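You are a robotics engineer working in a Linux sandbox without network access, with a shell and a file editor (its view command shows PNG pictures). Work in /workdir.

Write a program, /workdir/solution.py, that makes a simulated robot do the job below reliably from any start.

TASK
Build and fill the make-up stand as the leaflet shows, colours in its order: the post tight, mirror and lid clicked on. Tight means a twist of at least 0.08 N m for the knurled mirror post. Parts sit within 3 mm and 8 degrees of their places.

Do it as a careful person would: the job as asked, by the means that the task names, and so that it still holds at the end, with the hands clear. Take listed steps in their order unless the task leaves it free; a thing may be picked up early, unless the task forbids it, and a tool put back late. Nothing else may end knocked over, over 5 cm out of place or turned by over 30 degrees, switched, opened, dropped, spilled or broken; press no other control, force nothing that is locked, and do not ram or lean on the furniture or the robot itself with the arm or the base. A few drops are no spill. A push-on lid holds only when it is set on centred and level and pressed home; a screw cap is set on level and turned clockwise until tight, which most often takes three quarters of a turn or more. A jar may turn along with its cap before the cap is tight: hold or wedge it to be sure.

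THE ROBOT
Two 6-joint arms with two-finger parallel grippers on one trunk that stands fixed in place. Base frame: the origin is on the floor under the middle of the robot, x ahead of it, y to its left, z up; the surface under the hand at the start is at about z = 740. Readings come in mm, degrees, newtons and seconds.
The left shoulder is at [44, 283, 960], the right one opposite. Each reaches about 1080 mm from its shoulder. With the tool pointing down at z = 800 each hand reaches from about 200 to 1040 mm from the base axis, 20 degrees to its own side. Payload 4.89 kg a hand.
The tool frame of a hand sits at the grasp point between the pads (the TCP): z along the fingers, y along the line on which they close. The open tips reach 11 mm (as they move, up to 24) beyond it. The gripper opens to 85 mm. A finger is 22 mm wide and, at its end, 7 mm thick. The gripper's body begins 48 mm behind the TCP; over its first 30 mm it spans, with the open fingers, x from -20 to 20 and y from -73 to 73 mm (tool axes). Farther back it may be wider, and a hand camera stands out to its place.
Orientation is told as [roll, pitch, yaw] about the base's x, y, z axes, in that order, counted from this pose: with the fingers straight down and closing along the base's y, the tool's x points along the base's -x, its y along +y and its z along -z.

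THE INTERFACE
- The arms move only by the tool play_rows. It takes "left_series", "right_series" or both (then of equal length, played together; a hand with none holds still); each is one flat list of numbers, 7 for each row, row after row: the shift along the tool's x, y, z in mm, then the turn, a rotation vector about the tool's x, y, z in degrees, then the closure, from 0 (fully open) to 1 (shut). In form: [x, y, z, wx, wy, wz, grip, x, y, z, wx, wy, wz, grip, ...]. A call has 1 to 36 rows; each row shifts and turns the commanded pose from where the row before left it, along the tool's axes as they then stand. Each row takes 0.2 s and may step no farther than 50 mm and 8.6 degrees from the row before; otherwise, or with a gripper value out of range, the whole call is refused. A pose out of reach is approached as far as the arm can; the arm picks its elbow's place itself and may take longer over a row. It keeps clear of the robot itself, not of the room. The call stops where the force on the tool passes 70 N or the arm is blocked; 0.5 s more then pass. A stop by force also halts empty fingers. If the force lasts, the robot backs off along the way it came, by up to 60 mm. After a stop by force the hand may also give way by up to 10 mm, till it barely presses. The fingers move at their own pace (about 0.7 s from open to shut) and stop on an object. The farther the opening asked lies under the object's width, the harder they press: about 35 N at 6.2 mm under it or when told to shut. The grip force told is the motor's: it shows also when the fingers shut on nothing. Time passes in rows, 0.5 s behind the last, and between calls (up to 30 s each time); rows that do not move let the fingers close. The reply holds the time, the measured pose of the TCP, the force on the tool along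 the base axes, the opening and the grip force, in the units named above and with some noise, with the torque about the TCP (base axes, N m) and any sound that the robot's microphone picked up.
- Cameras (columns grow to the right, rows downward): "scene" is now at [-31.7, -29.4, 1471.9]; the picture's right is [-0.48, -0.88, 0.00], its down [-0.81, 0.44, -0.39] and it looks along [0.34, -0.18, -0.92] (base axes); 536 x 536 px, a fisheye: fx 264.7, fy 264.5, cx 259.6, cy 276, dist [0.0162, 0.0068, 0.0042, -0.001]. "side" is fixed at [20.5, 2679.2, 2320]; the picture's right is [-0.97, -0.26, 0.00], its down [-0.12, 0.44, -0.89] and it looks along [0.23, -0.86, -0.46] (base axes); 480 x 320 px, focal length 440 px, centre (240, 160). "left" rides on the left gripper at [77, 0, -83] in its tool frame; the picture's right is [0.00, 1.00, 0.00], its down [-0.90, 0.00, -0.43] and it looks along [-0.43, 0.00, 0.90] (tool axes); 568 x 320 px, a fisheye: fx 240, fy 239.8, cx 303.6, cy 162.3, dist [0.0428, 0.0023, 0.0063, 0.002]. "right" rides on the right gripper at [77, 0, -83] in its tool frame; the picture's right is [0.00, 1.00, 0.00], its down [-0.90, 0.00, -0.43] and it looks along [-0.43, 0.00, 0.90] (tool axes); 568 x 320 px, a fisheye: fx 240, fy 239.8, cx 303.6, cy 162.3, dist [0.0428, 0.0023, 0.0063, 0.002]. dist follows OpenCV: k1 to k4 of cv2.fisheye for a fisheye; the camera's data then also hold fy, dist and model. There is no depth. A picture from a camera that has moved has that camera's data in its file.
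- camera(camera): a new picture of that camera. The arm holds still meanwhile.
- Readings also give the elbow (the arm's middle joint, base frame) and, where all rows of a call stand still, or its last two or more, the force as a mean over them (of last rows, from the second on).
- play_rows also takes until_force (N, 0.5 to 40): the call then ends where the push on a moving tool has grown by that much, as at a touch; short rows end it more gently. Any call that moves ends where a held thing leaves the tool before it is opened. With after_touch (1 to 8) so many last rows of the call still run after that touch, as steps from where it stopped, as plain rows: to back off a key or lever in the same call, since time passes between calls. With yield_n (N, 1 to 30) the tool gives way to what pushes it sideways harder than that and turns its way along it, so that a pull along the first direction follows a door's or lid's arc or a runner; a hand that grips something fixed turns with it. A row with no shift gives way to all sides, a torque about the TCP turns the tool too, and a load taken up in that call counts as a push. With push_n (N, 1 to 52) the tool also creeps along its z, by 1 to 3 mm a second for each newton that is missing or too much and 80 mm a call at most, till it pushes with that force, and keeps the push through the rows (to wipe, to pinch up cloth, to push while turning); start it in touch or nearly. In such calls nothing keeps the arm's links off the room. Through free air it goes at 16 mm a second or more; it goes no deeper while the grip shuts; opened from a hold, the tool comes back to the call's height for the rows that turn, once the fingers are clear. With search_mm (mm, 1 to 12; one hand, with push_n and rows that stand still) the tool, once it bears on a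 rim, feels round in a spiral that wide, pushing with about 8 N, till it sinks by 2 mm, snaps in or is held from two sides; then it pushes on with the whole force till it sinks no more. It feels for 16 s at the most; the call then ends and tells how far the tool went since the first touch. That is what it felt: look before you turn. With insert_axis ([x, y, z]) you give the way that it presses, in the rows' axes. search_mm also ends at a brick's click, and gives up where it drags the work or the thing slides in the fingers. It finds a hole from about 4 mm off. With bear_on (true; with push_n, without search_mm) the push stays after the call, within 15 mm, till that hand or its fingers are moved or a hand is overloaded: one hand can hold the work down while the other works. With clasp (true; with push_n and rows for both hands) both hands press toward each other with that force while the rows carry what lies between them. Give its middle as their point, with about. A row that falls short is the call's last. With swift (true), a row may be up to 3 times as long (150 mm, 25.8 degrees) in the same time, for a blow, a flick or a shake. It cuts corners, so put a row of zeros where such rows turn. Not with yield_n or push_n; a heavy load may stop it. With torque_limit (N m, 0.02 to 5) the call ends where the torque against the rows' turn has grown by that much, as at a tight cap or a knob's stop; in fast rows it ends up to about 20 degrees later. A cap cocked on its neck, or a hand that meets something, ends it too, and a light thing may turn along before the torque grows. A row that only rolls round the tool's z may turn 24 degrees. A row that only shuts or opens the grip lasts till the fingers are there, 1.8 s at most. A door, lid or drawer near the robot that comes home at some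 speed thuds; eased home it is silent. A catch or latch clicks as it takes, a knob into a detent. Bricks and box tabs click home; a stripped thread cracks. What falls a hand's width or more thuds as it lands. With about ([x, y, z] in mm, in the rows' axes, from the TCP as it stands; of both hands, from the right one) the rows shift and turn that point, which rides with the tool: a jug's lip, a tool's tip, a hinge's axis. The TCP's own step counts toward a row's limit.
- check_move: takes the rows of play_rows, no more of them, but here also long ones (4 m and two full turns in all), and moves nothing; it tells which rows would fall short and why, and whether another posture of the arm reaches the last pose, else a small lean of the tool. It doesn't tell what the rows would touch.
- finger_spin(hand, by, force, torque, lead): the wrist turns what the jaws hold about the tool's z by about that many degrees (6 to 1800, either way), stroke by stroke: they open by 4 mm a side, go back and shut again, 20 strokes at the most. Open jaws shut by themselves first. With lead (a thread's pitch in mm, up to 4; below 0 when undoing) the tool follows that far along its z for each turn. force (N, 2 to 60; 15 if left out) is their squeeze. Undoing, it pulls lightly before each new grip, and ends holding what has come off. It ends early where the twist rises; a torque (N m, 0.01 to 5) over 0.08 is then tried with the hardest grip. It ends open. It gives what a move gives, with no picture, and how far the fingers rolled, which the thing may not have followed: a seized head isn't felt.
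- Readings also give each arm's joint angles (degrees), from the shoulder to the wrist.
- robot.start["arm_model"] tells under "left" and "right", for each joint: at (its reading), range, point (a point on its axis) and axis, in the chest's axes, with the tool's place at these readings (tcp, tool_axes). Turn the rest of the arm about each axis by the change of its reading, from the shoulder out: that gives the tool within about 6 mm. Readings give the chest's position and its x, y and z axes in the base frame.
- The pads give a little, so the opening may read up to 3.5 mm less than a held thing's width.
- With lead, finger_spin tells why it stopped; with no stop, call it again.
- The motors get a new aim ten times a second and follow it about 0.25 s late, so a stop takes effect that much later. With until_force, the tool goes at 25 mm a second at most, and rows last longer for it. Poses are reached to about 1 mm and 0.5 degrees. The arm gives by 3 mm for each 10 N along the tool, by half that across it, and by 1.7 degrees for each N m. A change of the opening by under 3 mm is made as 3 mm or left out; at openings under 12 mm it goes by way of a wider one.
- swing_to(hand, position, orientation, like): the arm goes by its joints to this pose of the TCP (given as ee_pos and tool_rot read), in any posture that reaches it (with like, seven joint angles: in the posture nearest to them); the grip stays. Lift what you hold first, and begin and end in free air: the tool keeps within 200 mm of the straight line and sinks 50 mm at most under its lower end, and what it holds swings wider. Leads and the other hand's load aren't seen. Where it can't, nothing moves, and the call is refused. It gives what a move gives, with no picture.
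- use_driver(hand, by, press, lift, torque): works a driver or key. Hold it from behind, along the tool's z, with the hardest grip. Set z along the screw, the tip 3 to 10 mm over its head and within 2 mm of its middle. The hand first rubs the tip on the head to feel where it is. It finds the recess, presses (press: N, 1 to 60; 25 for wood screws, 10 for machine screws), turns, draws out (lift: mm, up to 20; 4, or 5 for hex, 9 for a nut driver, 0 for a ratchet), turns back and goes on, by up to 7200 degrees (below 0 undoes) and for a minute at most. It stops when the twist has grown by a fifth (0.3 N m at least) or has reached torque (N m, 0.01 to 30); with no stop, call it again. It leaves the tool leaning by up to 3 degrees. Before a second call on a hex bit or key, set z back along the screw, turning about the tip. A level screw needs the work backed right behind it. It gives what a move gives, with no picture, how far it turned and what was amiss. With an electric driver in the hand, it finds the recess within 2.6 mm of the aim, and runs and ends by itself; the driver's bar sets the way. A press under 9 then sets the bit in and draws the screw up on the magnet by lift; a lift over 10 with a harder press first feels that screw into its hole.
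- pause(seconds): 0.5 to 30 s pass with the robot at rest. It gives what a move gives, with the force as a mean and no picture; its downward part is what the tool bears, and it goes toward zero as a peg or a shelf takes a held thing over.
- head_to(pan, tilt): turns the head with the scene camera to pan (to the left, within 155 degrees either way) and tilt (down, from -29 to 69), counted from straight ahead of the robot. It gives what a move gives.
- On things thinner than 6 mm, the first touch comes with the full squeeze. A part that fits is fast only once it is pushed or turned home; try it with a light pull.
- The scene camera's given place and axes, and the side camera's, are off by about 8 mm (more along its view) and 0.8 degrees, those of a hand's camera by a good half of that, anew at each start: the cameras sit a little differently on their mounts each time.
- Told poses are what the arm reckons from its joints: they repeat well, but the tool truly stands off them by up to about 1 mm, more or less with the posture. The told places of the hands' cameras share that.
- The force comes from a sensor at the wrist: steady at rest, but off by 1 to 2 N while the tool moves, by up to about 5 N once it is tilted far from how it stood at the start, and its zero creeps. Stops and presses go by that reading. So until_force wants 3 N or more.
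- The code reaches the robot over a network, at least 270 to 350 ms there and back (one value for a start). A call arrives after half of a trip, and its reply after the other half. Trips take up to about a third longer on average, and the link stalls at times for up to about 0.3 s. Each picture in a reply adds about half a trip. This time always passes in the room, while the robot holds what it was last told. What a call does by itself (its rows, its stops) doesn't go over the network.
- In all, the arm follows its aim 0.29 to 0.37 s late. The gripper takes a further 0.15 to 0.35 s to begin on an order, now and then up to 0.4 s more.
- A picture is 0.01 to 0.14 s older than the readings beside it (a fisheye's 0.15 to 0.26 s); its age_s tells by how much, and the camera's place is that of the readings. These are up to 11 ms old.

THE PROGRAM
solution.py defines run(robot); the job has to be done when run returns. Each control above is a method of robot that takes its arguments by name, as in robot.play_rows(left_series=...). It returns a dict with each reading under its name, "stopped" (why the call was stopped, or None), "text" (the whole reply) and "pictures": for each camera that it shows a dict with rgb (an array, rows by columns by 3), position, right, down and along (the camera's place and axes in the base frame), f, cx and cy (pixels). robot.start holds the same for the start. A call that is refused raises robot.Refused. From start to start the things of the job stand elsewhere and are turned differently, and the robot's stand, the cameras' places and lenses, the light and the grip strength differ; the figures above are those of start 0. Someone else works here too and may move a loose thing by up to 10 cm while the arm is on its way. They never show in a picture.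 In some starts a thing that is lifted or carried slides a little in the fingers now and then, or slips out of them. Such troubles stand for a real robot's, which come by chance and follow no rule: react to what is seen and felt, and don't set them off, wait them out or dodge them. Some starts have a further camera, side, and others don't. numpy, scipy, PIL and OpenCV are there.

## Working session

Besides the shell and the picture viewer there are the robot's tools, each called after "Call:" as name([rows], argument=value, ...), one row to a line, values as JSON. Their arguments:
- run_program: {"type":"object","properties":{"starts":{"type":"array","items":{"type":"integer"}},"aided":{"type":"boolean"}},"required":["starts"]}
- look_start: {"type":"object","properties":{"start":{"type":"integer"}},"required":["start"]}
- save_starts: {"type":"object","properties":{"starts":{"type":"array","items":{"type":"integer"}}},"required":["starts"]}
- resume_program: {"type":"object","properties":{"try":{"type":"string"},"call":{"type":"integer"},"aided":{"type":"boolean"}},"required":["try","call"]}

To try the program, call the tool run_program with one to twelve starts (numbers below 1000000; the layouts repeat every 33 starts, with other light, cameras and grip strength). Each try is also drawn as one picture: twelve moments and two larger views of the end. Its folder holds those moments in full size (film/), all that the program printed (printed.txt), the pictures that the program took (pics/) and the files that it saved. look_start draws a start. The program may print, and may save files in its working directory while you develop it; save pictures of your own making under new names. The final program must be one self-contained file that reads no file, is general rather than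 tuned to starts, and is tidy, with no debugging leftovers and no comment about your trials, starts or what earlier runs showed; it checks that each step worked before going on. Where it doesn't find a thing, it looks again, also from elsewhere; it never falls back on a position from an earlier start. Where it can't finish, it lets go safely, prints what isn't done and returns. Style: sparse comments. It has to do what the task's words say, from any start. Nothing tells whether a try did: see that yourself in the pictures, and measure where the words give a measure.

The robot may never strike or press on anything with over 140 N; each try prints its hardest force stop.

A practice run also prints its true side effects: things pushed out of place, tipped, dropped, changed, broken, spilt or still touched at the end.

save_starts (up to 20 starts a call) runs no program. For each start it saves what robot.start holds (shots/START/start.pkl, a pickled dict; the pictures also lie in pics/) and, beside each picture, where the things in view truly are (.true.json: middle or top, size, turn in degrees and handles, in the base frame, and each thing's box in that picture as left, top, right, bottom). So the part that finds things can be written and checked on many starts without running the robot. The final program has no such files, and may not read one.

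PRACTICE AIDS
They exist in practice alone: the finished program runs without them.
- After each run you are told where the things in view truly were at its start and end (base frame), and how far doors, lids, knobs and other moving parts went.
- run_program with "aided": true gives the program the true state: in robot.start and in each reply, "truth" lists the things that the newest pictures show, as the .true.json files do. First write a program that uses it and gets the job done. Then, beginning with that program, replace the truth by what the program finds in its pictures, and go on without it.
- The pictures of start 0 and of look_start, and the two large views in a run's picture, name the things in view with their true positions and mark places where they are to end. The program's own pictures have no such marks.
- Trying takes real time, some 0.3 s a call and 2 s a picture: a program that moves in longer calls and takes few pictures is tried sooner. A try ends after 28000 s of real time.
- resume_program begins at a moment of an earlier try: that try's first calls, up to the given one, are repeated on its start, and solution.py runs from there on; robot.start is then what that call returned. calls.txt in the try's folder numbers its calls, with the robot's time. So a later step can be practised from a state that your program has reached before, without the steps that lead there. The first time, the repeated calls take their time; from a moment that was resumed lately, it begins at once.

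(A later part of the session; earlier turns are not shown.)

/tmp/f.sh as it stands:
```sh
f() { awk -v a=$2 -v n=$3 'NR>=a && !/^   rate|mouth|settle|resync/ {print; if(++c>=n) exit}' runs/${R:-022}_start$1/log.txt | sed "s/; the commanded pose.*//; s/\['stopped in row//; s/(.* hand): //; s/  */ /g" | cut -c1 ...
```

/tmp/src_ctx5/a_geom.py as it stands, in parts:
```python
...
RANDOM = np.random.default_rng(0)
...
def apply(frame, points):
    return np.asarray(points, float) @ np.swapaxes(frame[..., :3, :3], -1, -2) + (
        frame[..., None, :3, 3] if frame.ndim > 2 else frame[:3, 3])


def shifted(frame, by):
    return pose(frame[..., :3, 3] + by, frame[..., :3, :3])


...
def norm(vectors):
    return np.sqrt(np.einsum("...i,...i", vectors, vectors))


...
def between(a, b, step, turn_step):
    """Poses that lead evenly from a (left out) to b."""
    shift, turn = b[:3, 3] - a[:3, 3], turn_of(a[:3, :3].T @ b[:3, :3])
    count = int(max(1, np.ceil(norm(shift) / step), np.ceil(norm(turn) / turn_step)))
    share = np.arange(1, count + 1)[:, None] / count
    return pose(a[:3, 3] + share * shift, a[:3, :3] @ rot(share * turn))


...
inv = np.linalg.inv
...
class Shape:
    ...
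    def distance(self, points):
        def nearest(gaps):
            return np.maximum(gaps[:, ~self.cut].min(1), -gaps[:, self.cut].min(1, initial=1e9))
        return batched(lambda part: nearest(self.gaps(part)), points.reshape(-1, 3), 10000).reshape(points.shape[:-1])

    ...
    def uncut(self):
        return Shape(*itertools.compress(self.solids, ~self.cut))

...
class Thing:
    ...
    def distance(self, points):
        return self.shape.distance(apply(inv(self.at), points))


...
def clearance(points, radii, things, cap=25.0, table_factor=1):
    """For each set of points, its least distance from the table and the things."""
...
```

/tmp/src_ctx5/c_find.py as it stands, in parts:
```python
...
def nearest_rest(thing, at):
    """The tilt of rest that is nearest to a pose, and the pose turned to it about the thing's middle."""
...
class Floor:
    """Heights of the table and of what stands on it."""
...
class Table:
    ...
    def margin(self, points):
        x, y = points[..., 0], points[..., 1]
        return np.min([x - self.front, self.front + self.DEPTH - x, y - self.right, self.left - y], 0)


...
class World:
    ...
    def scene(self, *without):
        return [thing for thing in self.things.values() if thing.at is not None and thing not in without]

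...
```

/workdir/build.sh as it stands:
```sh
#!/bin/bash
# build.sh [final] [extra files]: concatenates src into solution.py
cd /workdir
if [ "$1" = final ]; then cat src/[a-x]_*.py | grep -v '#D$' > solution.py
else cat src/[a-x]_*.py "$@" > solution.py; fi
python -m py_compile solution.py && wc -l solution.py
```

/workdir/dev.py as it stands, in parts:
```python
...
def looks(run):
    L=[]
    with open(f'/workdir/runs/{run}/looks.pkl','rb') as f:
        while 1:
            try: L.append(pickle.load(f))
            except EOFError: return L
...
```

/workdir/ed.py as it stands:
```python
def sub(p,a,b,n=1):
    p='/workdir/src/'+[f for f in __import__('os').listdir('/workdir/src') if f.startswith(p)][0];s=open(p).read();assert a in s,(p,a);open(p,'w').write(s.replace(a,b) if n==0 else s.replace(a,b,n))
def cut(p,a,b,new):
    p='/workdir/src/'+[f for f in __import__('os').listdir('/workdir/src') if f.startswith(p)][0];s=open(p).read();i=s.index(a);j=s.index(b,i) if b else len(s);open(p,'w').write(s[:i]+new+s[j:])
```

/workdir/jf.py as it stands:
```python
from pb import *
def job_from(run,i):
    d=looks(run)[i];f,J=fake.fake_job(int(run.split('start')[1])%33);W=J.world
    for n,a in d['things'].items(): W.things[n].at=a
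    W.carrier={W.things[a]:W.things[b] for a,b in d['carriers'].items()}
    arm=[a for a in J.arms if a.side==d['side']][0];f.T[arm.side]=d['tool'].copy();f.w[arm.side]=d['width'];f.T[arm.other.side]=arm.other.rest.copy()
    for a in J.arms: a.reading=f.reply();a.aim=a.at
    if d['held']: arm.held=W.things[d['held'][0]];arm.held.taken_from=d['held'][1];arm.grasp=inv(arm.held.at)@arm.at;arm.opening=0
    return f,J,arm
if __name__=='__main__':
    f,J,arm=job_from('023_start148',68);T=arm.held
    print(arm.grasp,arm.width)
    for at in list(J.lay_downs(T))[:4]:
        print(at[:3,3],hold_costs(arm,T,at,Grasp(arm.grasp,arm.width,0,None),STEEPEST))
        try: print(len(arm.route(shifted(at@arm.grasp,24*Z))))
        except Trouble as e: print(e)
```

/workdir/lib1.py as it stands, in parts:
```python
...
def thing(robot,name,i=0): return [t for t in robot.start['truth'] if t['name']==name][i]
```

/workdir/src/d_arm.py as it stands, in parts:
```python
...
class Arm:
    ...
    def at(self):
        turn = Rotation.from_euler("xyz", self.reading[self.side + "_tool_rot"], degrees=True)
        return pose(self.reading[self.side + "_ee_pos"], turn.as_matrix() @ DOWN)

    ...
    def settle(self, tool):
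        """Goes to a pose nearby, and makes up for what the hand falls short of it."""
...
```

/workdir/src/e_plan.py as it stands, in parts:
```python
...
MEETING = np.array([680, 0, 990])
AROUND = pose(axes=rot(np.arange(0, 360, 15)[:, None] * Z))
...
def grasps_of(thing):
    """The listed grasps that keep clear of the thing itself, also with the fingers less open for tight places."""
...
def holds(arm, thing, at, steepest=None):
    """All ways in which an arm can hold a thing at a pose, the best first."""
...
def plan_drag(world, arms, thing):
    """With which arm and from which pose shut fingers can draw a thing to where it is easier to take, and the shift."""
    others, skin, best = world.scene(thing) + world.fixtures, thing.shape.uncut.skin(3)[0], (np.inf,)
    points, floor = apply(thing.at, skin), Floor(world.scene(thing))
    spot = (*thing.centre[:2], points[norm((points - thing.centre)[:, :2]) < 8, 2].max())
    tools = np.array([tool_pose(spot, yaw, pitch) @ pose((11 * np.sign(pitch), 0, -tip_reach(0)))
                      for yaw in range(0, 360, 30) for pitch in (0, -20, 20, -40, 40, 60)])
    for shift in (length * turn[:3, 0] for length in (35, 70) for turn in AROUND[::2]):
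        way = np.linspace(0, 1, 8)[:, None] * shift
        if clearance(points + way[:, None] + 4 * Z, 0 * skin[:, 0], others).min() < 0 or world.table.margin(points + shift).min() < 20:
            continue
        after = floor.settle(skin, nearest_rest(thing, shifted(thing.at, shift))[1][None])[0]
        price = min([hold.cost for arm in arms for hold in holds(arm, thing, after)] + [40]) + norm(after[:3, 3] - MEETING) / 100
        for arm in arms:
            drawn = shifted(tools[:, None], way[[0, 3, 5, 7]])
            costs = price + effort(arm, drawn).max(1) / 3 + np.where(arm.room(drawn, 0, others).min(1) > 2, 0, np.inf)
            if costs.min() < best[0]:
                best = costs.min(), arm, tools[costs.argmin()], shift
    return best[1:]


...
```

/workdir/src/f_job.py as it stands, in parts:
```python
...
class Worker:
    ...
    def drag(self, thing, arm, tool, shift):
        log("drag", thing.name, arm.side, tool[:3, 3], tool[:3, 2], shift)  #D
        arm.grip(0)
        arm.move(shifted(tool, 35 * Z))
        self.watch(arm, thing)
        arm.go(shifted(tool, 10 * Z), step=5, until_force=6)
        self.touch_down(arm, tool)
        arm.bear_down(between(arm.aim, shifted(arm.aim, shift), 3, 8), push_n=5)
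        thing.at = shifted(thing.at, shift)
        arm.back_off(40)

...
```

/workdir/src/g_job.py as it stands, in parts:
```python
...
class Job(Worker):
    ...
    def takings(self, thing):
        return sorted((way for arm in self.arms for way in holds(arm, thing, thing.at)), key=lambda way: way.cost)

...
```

View /tmp/m.png

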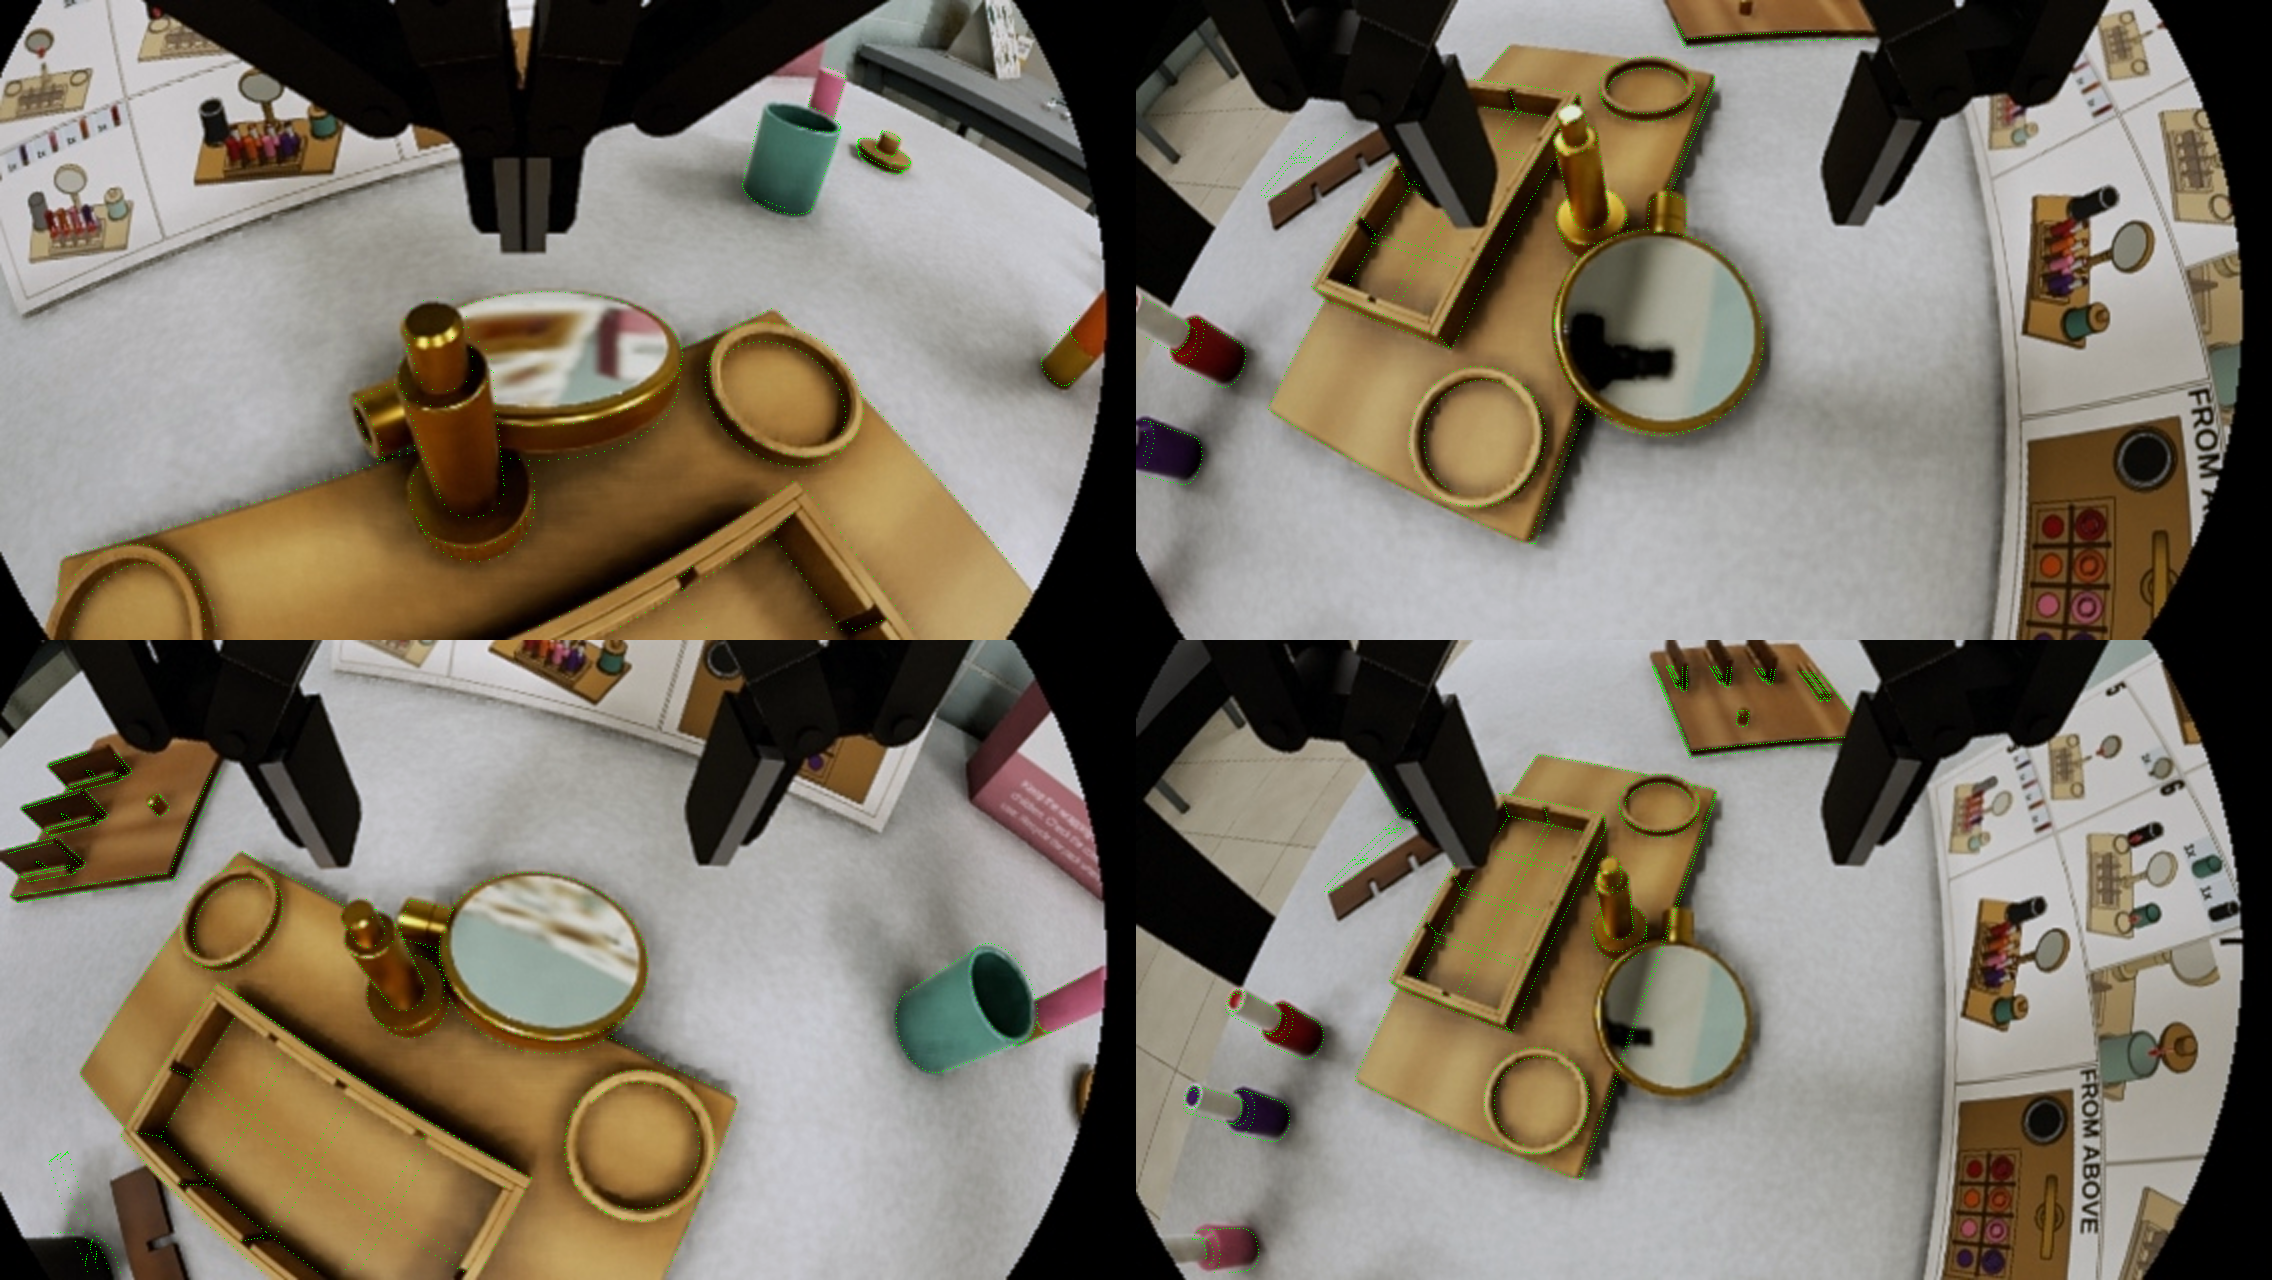

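```bash
cd /workdir; export OMP_NUM_THREADS=1; cat > /tmp/t.py <<'E'
from jf import *
run='024_start132';L=looks(run);n='mirror'
f,J,arm=job_from(run,11);W=J.world;T=W.things[n];T.at=next(d['things'][n] for d in L[11:] if d['things'][n] is not None);print(T.centre,apply(inv(W.base.at),T.at[:3,3]),T.at[:3,:3])
others, skin = W.scene(T) + W.fixtures, T.shape.uncut.skin(3)[0];points=apply(T.at,skin)
for o in others: 
    c=o.distance(points).min()
    if c<30: print(o.name,c,o.distance(points+4*Z).min())
print(points[:,2].min(),np.sort(norm((points - T.centre)[:, :2]))[:3])
for t in AROUND[::2]:
    s=35*t[:3,0];way = np.linspace(0, 1, 8)[:, None] * s
    print(s,clearance(points + way[:, None] + 4 * Z, 0 * skin[:, 0], others),W.table.margin(points+s).min())
E
python - < /tmp/t.py 2>&1 | tail -22| cut -c1-150
```

```text
[897.83 -77.07 754.37] [-21.03  80.91  18.57] [[-0.96 -0.24  0.15]
 [-0.16  0.04 -0.99]
 [ 0.23 -0.97 -0.08]]
base -0.6412615294387933 2.811732858720284
post -0.9675668977600171 -0.9675669552160642
737.1120308154391 [1.33 1.36 1.48]
[35.  0.  0.] [-0.97  1.11  1.11  1.11  1.11  1.11  1.11  1.11] 130.89791891618302
[30.31 17.5   0.  ] [-0.97  0.46  1.11  1.11  1.11  1.11  1.11  1.11] 135.58702978372764
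[17.5  30.31  0.  ] [-0.97 -2.12 -2.86 -3.18 -3.06 -2.53 -1.57 -0.25] 148.39791891618302
[ 0. 35.  0.] [-0.97 -4.45 -4.9  -5.23 -5.33 -5.52 -6.42 -6.94] 165.89791891618302
[-17.5   30.31   0.  ] [-0.97 -5.07 -5.86 -5.96 -6.66 -6.07 -5.99 -5.99] 183.39791891618302
[-30.31  17.5    0.  ] [-0.97 -5.4  -5.89 -5.96 -5.96 -5.96 -5.54 -4.49] 196.2088080486384
[-35.   0.   0.] [-0.97 -4.39 -5.81 -5.81 -5.81 -5.54 -5.54 -5.54] 200.89791891618302
[-30.31 -17.5    0.  ] [-0.97 -2.02 -2.68 -3.79 -5.47 -5.47 -5.98 -5.98] 196.2088080486384
[-17.5  -30.31   0.  ] [-0.97  0.54  0.64 -0.15 -2.   -3.46 -3.01 -1.8 ] 183.39791891618302
[ -0. -35.   0.] [-0.97  1.11  1.11  1.11  1.11 -0.12 -0.59 -0.92] 165.89791891618302
[ 17.5  -30.31   0.  ] [-0.97  1.11  1.11  1.11  1.11  1.11  1.11  1.11] 148.39791891618302
[ 30.31 -17.5    0.  ] [-0.97  1.11  1.11  1.11  1.11  1.11  1.11  1.11] 135.58702978372764
```

```bash
cd /workdir; export OMP_NUM_THREADS=1; cat > /tmp/t.py <<'E'
from jf import *
run='025_start145';n='long divider'
f,J,arm=job_from(run,21);W=J.world;T=W.things[n];at0=T.at.copy();c0=T.centre
for obst in (1,0):
  if not obst:
    for t in W.scene(T): t.at=None
  for y in (150,110,70,0):
    out=[]
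    for x in (860,880,900,920,940):
        T.at=shifted(at0,np.array([x-c0[0],y-c0[1],0]));t=J.takings(T);out.append(t and (round(t[0].cost,1),round(t[0].grasp.tool[0,3])))
    print(obst,y,out)
print([(round(g.tool[0,3]),g.opening) for g in grasps_of(T) if g.width==30][:60:3])
E
python - < /tmp/t.py 2>&1 | tail -22| cut -c1-350
```

```text
1 150 [(4.0, -18), (4.0, -18), (4.0, -18), (4.7, -18), []]
1 110 [(4.1, 18), (4.0, 18), (4.2, 18), (5.5, 18), []]
1 70 [(4.1, 54), (4.0, 54), (4.9, 54), [], []]
1 0 [[], (8.6, 69), [], [], []]
0 150 [(4.0, 54), (4.0, 54), (4.0, 54), (4.6, 54), []]
0 110 [(4.0, 54), (4.0, 54), (4.1, 54), (5.4, 54), []]
0 70 [(4.0, 54), (4.0, 54), (4.9, 54), [], []]
0 0 [(3.9, -18), (4.0, -54), (4.8, -54), (8.0, -72), (9.1, -72)]
[(12, 44), (10, 44), (24, 44), (26, 44), (-24, 44), (-26, 44), (-12, 44), (-10, 44), (48, 44), (46, 44), (60, 44), (62, 44), (-60, 44), (-62, 44), (-48, 44), (-46, 44), (66, 44), (66, 44), (72, 44), (72, 44)]
```

```bash
cd /workdir; export OMP_NUM_THREADS=1; cat > /tmp/t.py <<'E'
from jf import *
run='025_start145';n='long divider'
f,J,arm=job_from(run,0);world=J.world;thing=world.things[n];arms=J.arms
others, skin = world.scene(thing) + world.fixtures, thing.shape.uncut.skin(3)[0];points, floor = apply(thing.at, skin), Floor(world.scene(thing))
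print(world.rack.at[:3,3],world.base.at[:3,3],thing.centre)
for shift in (70 * turn[:3, 0] for turn in AROUND[10:20:2]):
    way = np.linspace(0, 1, 8)[:, None] * shift
    after = floor.settle(skin, nearest_rest(thing, shifted(thing.at, shift))[1][None])[0]
    print(shift,clearance(points + way[:, None] + 4 * Z, 0 * skin[:, 0], others).round(1),apply(after,thing.shape.centre),min([hold.cost for arm in arms for hold in holds(arm, thing, after)] + [40]),[o.name for o in others if o.distance(points+shift+4*Z).min()<1])
E
python - < /tmp/t.py 2>&1 | tail -22| cut -c1-350
```

```text
[893.7  266.32 740.  ] [816.23 -44.35 740.  ] [973.59 143.45 742.  ]
[-60.62  35.     0.  ] [ 4.  -3.3 -4.  -4.  -4.  -4.  -4.  -4. ] [912.97 178.45 750.  ] 2.951039398530863 ['rack']
[-70.   0.   0.] [ 4.  -3.4 -4.  -4.  -4.  -4.  -4.  -4. ] [903.59 143.45 750.  ] 2.951093610257759 ['rack']
[-60.62 -35.     0.  ] [ 4.  -0.8 -4.  -4.  -4.  -4.  -4.  -4. ] [912.97 108.45 750.  ] 3.9856403879513045 ['rack']
[-35.   -60.62   0.  ] [ 4.   3.6  1.1 -1.3 -3.8 -4.   1.1  4. ] [938.59  82.82 742.  ] 40 []
[ -0. -70.   0.] [4. 4. 4. 4. 4. 4. 4. 4.] [973.59  73.45 742.  ] 40 []
```

```bash
cd /workdir; export OMP_NUM_THREADS=1; python - <<'E'
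from ed import *
sub('e_','for length in (35, 70) for turn','for length in (15, 35, 70) for turn')
sub('e_','''points + way[:, None] + 4 * Z, 0 * skin[:, 0], others).min() < 0 or world''','''points + way[1:, None] + 4 * Z, 0 * skin[:, 0], others).min() < -1 or world''')
sub('e_','''        price = min([hold.cost for arm in arms for hold in holds(arm, thing, after)] + [40]) + norm(after[:3, 3] - MEETING) / 100
''','''        price = min([hold.cost for arm in arms for hold in holds(arm, thing, after)] + [40])
        price += norm(after[:3, 3] - MEETING) / 30 + 30 / norm(shift) + RANDOM.random()
''')
sub('f_','between(arm.aim, shifted(arm.aim, shift), 3, 8), push_n=5)','shifted(arm.aim, np.linspace(0, 1, 36)[:, None] * shift), push_n=6)')
E
./build.sh x_res.py
```

```text
2273 solution.py
```

Call:
resume_program(try="023_start132", call=298, aided=true)

```text
start 132: the program ran to its end; ended at 1193 s after 99 calls; force stops 0; side effects: none; picture: runs/026_start132/film.png
truly, at the start (base frame, mm): bamboo stand base middle [867.0, -53.0, 755.0], turned -141.0 degrees; long divider middle [971.0, 280.0, 763.0], turned -66.0 degrees; short divider middle [914.0, 298.0, 763.0], turned -66.0 degrees; short divider middle [873.0, 280.0, 763.0], turned -66.0 degrees; short divider middle [833.0, 262.0, 763.0], turned -66.0 degrees; black brush cup middle [658.0, 57.0, 783.0], turned 36.0 degrees; teal cotton pot middle [941.0, -292.0, 768.0], turned 58.0 degrees; red lipstick middle [705.0, -544.0, 776.0], turned -131.0 degrees; red nail polish middle [661.0, -153.0, 776.0], turned 49.0 degrees; orange lipstick middle [746.0, -319.0, 776.0], turned 25.0 degrees; orange nail polish middle [694.0, -375.0, 776.0], turned -120.0 degrees; pink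 lipstick middle [965.0, -365.0, 776.0], turned -14.0 degrees; pink nail polish middle [662.0, -302.0, 776.0], turned -86.0 degrees; purple lipstick middle [694.0, -471.0, 776.0], turned -140.0 degrees; purple nail polish middle [657.0, -213.0, 776.0], turned 22.0 degrees; knurled mirror post middle [732.0, 172.0, 751.0], turned 101.0 degrees
truly, at the end (base frame, mm): bamboo stand base middle [808.0, -38.0, 755.0], turned -96.0 degrees; long divider middle [677.0, -1.0, 742.0], turned -131.0 degrees; short divider middle [913.0, 298.0, 763.0], turned -66.0 degrees; short divider middle [872.0, 279.0, 763.0], turned -66.0 degrees; short divider middle [833.0, 262.0, 763.0], turned -66.0 degrees; black brush cup middle [655.0, 58.0, 783.0], turned 35.0 degrees; teal cotton pot middle [941.0, -292.0, 768.0], turned 58.0 degrees; red nail polish middle [661.0, -153.0, 776.0], turned 49.0 degrees; orange lipstick middle [746.0, -319.0, 776.0], turned 25.0 degrees; pink lipstick middle [965.0, -365.0, 776.0], turned -14.0 degrees; pink nail polish middle [662.0, -302.0, 776.0], turned -86.0 degrees; purple nail polish middle [657.0, -213.0, 776.0], turned 22.0 degrees; knurled mirror post middle [858.0, -43.0, 791.0], turned 144.0 degrees; round stand mirror middle [858.0, -43.0, 868.0], turned 84.0 degrees; bamboo pot lid middle [936.0, -451.0, 753.0], turned 56.0 degrees; leaflet middle [1168.0, -49.0, 873.0], turned -91.0 degrees
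done mirror
```

Call:
resume_program(try="023_start145", call=105, aided=true)

```text
start 145: the program ran to its end; ended at 1021 s after 223 calls; force stops 0; side effects: none; picture: runs/027_start145/film.png
truly, at the start (base frame, mm): bamboo stand base middle [889.0, -16.0, 755.0], turned -40.0 degrees; long divider middle [1000.0, 236.0, 763.0], turned -103.0 degrees; short divider middle [965.0, 285.0, 763.0], turned -103.0 degrees; short divider middle [921.0, 295.0, 763.0], turned -103.0 degrees; short divider middle [879.0, 304.0, 763.0], turned -103.0 degrees; black brush cup middle [677.0, 100.0, 783.0], turned -112.0 degrees; teal cotton pot middle [701.0, -230.0, 768.0], turned -175.0 degrees; red lipstick middle [627.0, -245.0, 776.0], turned 98.0 degrees; red nail polish middle [644.0, -162.0, 776.0], turned 41.0 degrees; orange lipstick middle [772.0, -210.0, 776.0], turned 133.0 degrees; orange nail polish middle [648.0, -381.0, 776.0], turned -131.0 degrees; pink lipstick middle [719.0, -300.0, 776.0], turned -5.0 degrees; pink nail polish middle [666.0, -304.0, 776.0], turned 129.0 degrees; purple lipstick middle [840.0, -233.0, 776.0], turned 167.0 degrees; purple nail polish middle [865.0, -455.0, 776.0], turned 29.0 degrees; knurled mirror post middle [709.0, 237.0, 751.0], turned -94.0 degrees
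truly, at the end (base frame, mm): bamboo stand base middle [816.0, -49.0, 755.0], turned -70.0 degrees; long divider middle [788.0, -59.0, 769.0], turned -70.0 degrees; short divider middle [920.0, 301.0, 763.0], turned -103.0 degrees; short divider middle [876.0, 311.0, 763.0], turned -103.0 degrees; short divider middle [834.0, 320.0, 763.0], turned -103.0 degrees; black brush cup middle [677.0, 100.0, 783.0], turned -112.0 degrees; teal cotton pot middle [701.0, -230.0, 768.0], turned -175.0 degrees; red lipstick middle [627.0, -245.0, 776.0], turned 98.0 degrees; red nail polish middle [644.0, -162.0, 776.0], turned 41.0 degrees; orange lipstick middle [772.0, -210.0, 776.0], turned 133.0 degrees; orange nail polish middle [648.0, -381.0, 776.0], turned -131.0 degrees; pink lipstick middle [719.0, -300.0, 776.0], turned -5.0 degrees; pink nail polish middle [666.0, -304.0, 776.0], turned 129.0 degrees; purple lipstick middle [840.0, -233.0, 776.0], turned 167.0 degrees; purple nail polish middle [865.0, -455.0, 776.0], turned 29.0 degrees; knurled mirror post middle [709.0, 237.0, 751.0], turned -94.0 degrees
done long divider
```

```bash
cd /workdir; . /tmp/f.sh; R=026; f 132 1 300 | grep -v "look\|notch" | head -50; R=027; f 145 1 300 | grep -v "look\|notch\|track" | head -50
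```

```text
drag mirror right [890.35 -76.51 792.59] [ 0. 0. -1.] [ -0. -70. 0.]
 track mirror 0.64 [ 1.2 0.51 -0. ]
 right 937.6 [890.1 -77.3 797.3] [ 0.5 -0.2 1.1] 0.0 []
 lowered [ 0.25 -0.79 -4.71]
 right 945.8 [ 891. -145.3 788.7] [3. 4. 5.7] 0.0 []
locate mirror 0.86 (array([ 906., -115., 752.]), 93)
locate mirror 0.88 (array([ 905., -115., 753.]), 92)
TROUBLE the mirror can't be taken
drag mirror right [ 905.08 -114.6 784.83] [ 0. 0. -1.] [ -0. -70. 0.]
 track mirror 0.62 [0.13 0.38 0. ]
 right 1029.8 [ 904.9 -114.5 786.7] [ 1. -0.2 1. ] 0.0 []
 lowered [ 0.18 0.1 -1.87]
 right 1037.9 [ 905.8 -183.3 785.5] [2.2 3.6 7. ] 0.0 []
locate mirror 0.93 (array([ 910., -173., 751.]), 92)
locate mirror 0.91 (array([ 910., -173., 752.]), 92)
TROUBLE the mirror can't be taken
pick mirror left 10.4 tilt 26 yaw 85 [ 902.14 -119.34 772.51]
 track mirror 0.63 [ 0.52 -1.48 -0. ]
 gripped 18.9 [0.25 0.8 0.35] [-0.1 -0.8 1.1]
handover [-0.27 -0.73 -0.63] [ 0.38 0.68 -0.63]
 held out 0.7 [0.31 1.32 0.37] [-1.22 -0.89 -0.03]
 gripped 12.0 [ 0.62 -1.11 0.32] [-0.7 0.6 0.9]
place mirror right 2.6 yaw 84 [857.38 -41.62 816.5 ]
 track base 0.58 [-0.14 -1.05 -0. ]
 in hand 0.97 slide 0.0 swing 0 unslid 0.97 0.51 [-0.01 0.77 -0.02] [ 0.01 -0. 0.06]
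 track base 0.67 [ 0.32 0.07 -0. ]
 in hand 0.88 slide 0.0 swing 0 unslid 0.88 0.28 [-0.04 -0.4 -0.03] [ 0.01 -0.01 -0.03]
 right 1175.5 [857.4 -46.8 919.6] [0.1 0.7 1.6] 12.0 []
 lowered [-0.59 0.1 -0.73]
 press [857.5 -47. 919.3] [-0.2 0. 4.1]
 press [857.5 -47. 918.7] [-1. 0. 7.4]
 press [857.3 -47.1 918.7] [0.3 0.5 8.6]
 press [857.3 -47.2 918.6] [-0.2 0.1 11.9]
 press [857.7 -47.3 918.4] [-1.7 0. 15.7]
 press [857.4 -47.2 918.3] [-1. 0.3 18.1]
 right 1185.0 [857.6 -47.3 917.7] [-3.4 -0.1 21.3] 12.0 ['heard: snap']
 press [857.6 -47.3 917.7] [-3.4 -0.1 21.3]
 track base 0.7 [-0.08 0. -0. ]
 seated mirror 0.74 0.2 [ 0.96 -0.23 -0.53] 0.2

drag long divider left [975.72 143.45 770.31] [ 0.34 0. -0.94] [ -0. -70. 0.]
 left 355.2 [976.1 142.8 770.2] [ 0.3 -0.2 1.5] 0.0 []
 lowered [-0.32 -0.65 0.23]
 left 363.6 [977.1 75.3 770. ] [0.2 2.2 7.3] 0.0 []
locate long divider 1.34 (array([974., 76., 742.]), 90)
locate long divider 1.33 (array([974., 76., 742.]), 90)
TROUBLE the long divider can't be taken
drag long divider left [976.03 74.68 770.31] [ 0.3 -0.17 -0.94] [-35. -60.62 0. ]
 left 454.5 [975.5 74.1 770.1] [1.3 0.1 1.7] 0.0 []
 lowered [ 0.23 -0.77 0.14]
 left 462.8 [941.5 15.5 769.9] [1.7 1.8 5.5] 0.0 []
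locate long divider 1.35 (array([939., 17., 742.]), 90)
locate long divider 1.34 (array([940., 17., 742.]), 90)
TROUBLE the long divider can't be taken
drag long divider left [941.61 15.6 770.31] [ 0.3 -0.17 -0.94] [-17.5 30.31 0. ]
 left 549.6 [941.3 15.6 770.3] [0.5 0. 1.3] 0.0 []
 lowered [ 0.26 -0.16 -0.08]
 left 557.9 [924.4 44.8 770. ] [ 1.2 -1.4 4.9] 0.0 []
locate long divider 1.34 (array([923., 46., 742.]), 90)
locate long divider 1.32 (array([923., 47., 742.]), 90)
TROUBLE the long divider can't be taken
drag long divider left [925.01 46.56 770.31] [ 0.34 0. -0.94] [-7.5 12.99 0. ]
 left 642.0 [925.2 46.1 770.1] [0.8 0.6 1.7] 0.0 []
 lowered [-0.11 -0.46 0.26]
 left 650.2 [917.8 59.1 770.2] [ 0.8 -1.6 5.8] 0.0 []
locate long divider 1.33 (array([915., 60., 742.]), 90)
locate long divider 1.15 (array([916., 60., 741.]), 91)
TROUBLE the long divider can't be taken
drag long divider left [917.82 60.29 769.93] [ 0.34 0. -0.94] [ 0. 35. 0.]
 left 731.2 [917.4 59.9 770.1] [0.4 0.1 1.8] 0.0 []
 lowered [ 0.33 -0.39 -0.31]
 left 739.5 [918. 94. 770.] [ 0.5 -1.6 6.2] 0.0 []
locate long divider 1.36 (array([915., 95., 742.]), 90)
locate long divider 1.34 (array([915., 95., 742.]), 90)
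TROUBLE the long divider can't be taken
pick long divider left 5.3 tilt 0 yaw 76 [928.9 147.38 764.57]
 gripped 30.0 [ 0.11 -0.41 1.07] [ 1.9 -1.8 5.6]
 left 825.6 [810.7 67. 921.8] [0.5 0. 0.6] 23.7 11 the held thing left the tool
TROUBLE the long divider slipped out of the fingers
locate long divider 1.12 (array([774., 78., 761.]), 85)
locate long divider 1.09 (array([774., 78., 762.]), 88)
pick long divider left 4.1 tilt 5 yaw 5 [826.01 83.12 788.78]
 gripped 30.0 [0.33 0.6 3.44] [0.5 4. 3.6]
handover [ 0.36 -0.61 -0.7 ] [-0.24 0.67 -0.7 ]
 held out 0.9 [-1.32 0.71 -0.98] [ 0.49 -0.14 -0.97]
 gripped 4.1 [0.05 0.32 0.11] [-1.2 -3.2 0.3]
place long divider right 1.5 yaw 110 [788.53 -54.96 754. ]
 wiped (7, 7) [0.44 0.11 0.13] [-0.83 -0.23 0.3 ] [-0.07 -0.12 -0.02]
 right 940.3 [793.9 -54.1 801.6] [-0.3 0.2 1.7] 4.1 []
 lowered [-0.1 -7.48 1.46]
```

```bash
cd /workdir; for d in runs/02[0-7]_*; do awk -v d=$d '/^pick/{n=$2" "$3; p=$0; sub(/.*tilt/,"tilt",p); sub(/yaw.*/,"",p)} /gripped/{ if (st) {print d, s, "OK"; st=0}; if ($2>28 && $2<32 && p!="" && (n ~ /divider|short/)) {st=1; s=n" "p" "$0} } /left the tool|slipped out/{ if (st) {print d, s, "SLIP"; st=0} } /^  lowered|^DROP/{ if (st) {print d,s,"OK"; st=0} }' $d/log.txt; done | sed 's/runs\///; s/  */ /g' | cut -c1-120
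```

```text
022_start125 first short tilt 13 gripped 30.0 [-0.53 -1.28 4.24] [0.7 0.8 0.7] OK
022_start125 second short tilt 0 gripped 30.0 [0.07 0.07 1.34] [0.4 0.9 7.9] OK
022_start126 long divider tilt 0 gripped 30.0 [-0.66 -0.45 1.17] [ 0.6 -0.6 6. ] OK
022_start126 first short tilt 12 gripped 30.0 [-0.47 0.83 2.28] [-1.2 0.4 3.9] OK
022_start126 second short tilt 11 gripped 30.0 [-0.85 -1.72 1.48] [-1.1 -1.9 6.2] OK
022_start126 third short tilt 0 gripped 30.0 [-0.05 -0.84 0.97] [-1.1 0.3 6.5] OK
022_start128 long divider tilt 0 gripped 29.9 [ 0.31 -0.27 1.57] [-0.9 -0.5 4. ] OK
022_start128 long divider tilt 1 gripped 29.9 [-0.21 -0.31 1.23] [-0.2 -0.2 -0.2] OK
022_start128 first short tilt 0 gripped 29.9 [-0.68 -0.15 1.37] [-0.7 -1.9 4.2] OK
022_start131 long divider tilt 20 gripped 30.0 [ 0.19 -0.29 1.43] [0.8 1.1 6.3] OK
022_start138 long divider tilt 1 gripped 30.0 [0.12 0.11 3.92] [-0.2 -0.2 1.1] OK
022_start142 second short tilt 10 gripped 30.4 [1.11 0.53 3.17] [ 0.2 -0.1 2.3] OK
023_start132 long divider tilt 14 gripped 30.0 [-1.14 0.39 3.33] [0.7 0.9 0.9] SLIP
023_start132 long divider tilt 14 gripped 30.0 [-0.54 0.34 3.89] [ 1.2 -0.8 0. ] SLIP
023_start132 long divider tilt 11 gripped 30.0 [ 0.1 0.26 -0.43] [0.2 0. 0.4] OK
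023_start146 long divider tilt 24 gripped 30.0 [ 0.92 -1.29 3.76] [-0.1 -0.1 -0.1] OK
023_start148 long divider tilt 0 gripped 30.1 [0.14 0.79 0.97] [ 1.3 -0.3 5.2] OK
023_start150 second short tilt 14 gripped 30.0 [-1.43 -0.21 4.1 ] [-0.2 0.3 1.1] OK
023_start153 long divider tilt 4 gripped 29.9 [0.29 0.19 4.03] [ 0.2 -0.1 0.2] OK
023_start153 long divider tilt 0 gripped 29.9 [-0.09 -0.5 1.37] [-0.6 1.2 6.4] OK
023_start153 first short tilt 0 gripped 29.9 [-0.38 -0.55 1.77] [-0.9 0.9 3.7] OK
027_start145 long divider tilt 0 gripped 30.0 [ 0.11 -0.41 1.07] [ 1.9 -1.8 5.6] SLIP
027_start145 long divider tilt 5 gripped 30.0 [0.33 0.6 3.44] [0.5 4. 3.6] OK
```

```bash
cd /workdir; ls; wc -l src/*; cat build.sh; cat allfake.sh
```

```text
__pycache__
allfake.sh
ba.py
bench.py
build.sh
cal20.npy
cal20r.npy
cam.py
cases.pkl
ch.py
clr.py
col.py
colours.pkl
colp.py
colq.py
colr.py
cols.py
cs.py
cv.py
dcol.py
dev.py
dh.py
dimfit.py
dims.py
dr.py
dv.py
ed.py
fake.py
feat.py
fin.py
found.pkl
ih.py
ih2.py
ih3.py
jf.py
kin.py
lay.py
lg.sh
lib0.py
lib1.py
lv.py
meas.py
mkcases.py
mkres.py
mktrack.py
mo.py
mont.py
pal.py
pb.py
pics
rb.py
res
runs
sb.py
sh.py
shots
solution.py
src
start0
sv.py
t1.py
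t2.py
t3.py
t4.py
tb.py
tcases.pkl
texcal.pkl
texcal.py
tr.sh
truths.py
tv.py
wp.py
x_div.py
x_drop.py
x_exp.py
x_res.py
   347 src/a_geom.py
   225 src/b_view.py
   461 src/c_find.py
   241 src/d_arm.py
   265 src/e_plan.py
   367 src/f_job.py
   345 src/g_job.py
  2251 total
#!/bin/bash
# build.sh [final] [extra files]: concatenates src into solution.py
cd /workdir
if [ "$1" = final ]; then cat src/[a-x]_*.py | grep -v '#D$' > solution.py
else cat src/[a-x]_*.py "$@" > solution.py; fi
python -m py_compile solution.py && wc -l solution.py
cd /workdir; (python fake.py q $(seq ${1:-0} 2 ${2:-32}) > /tmp/f0.txt 2>&1 &  python fake.py q $(seq $((${1:-0}+1)) 2 ${2:-32}) > /tmp/f1.txt 2>&1; wait); cat /tmp/f0.txt /tmp/f1.txt | sort -n | sed 's/array//g; s/set()//' | cut -c1-230
```

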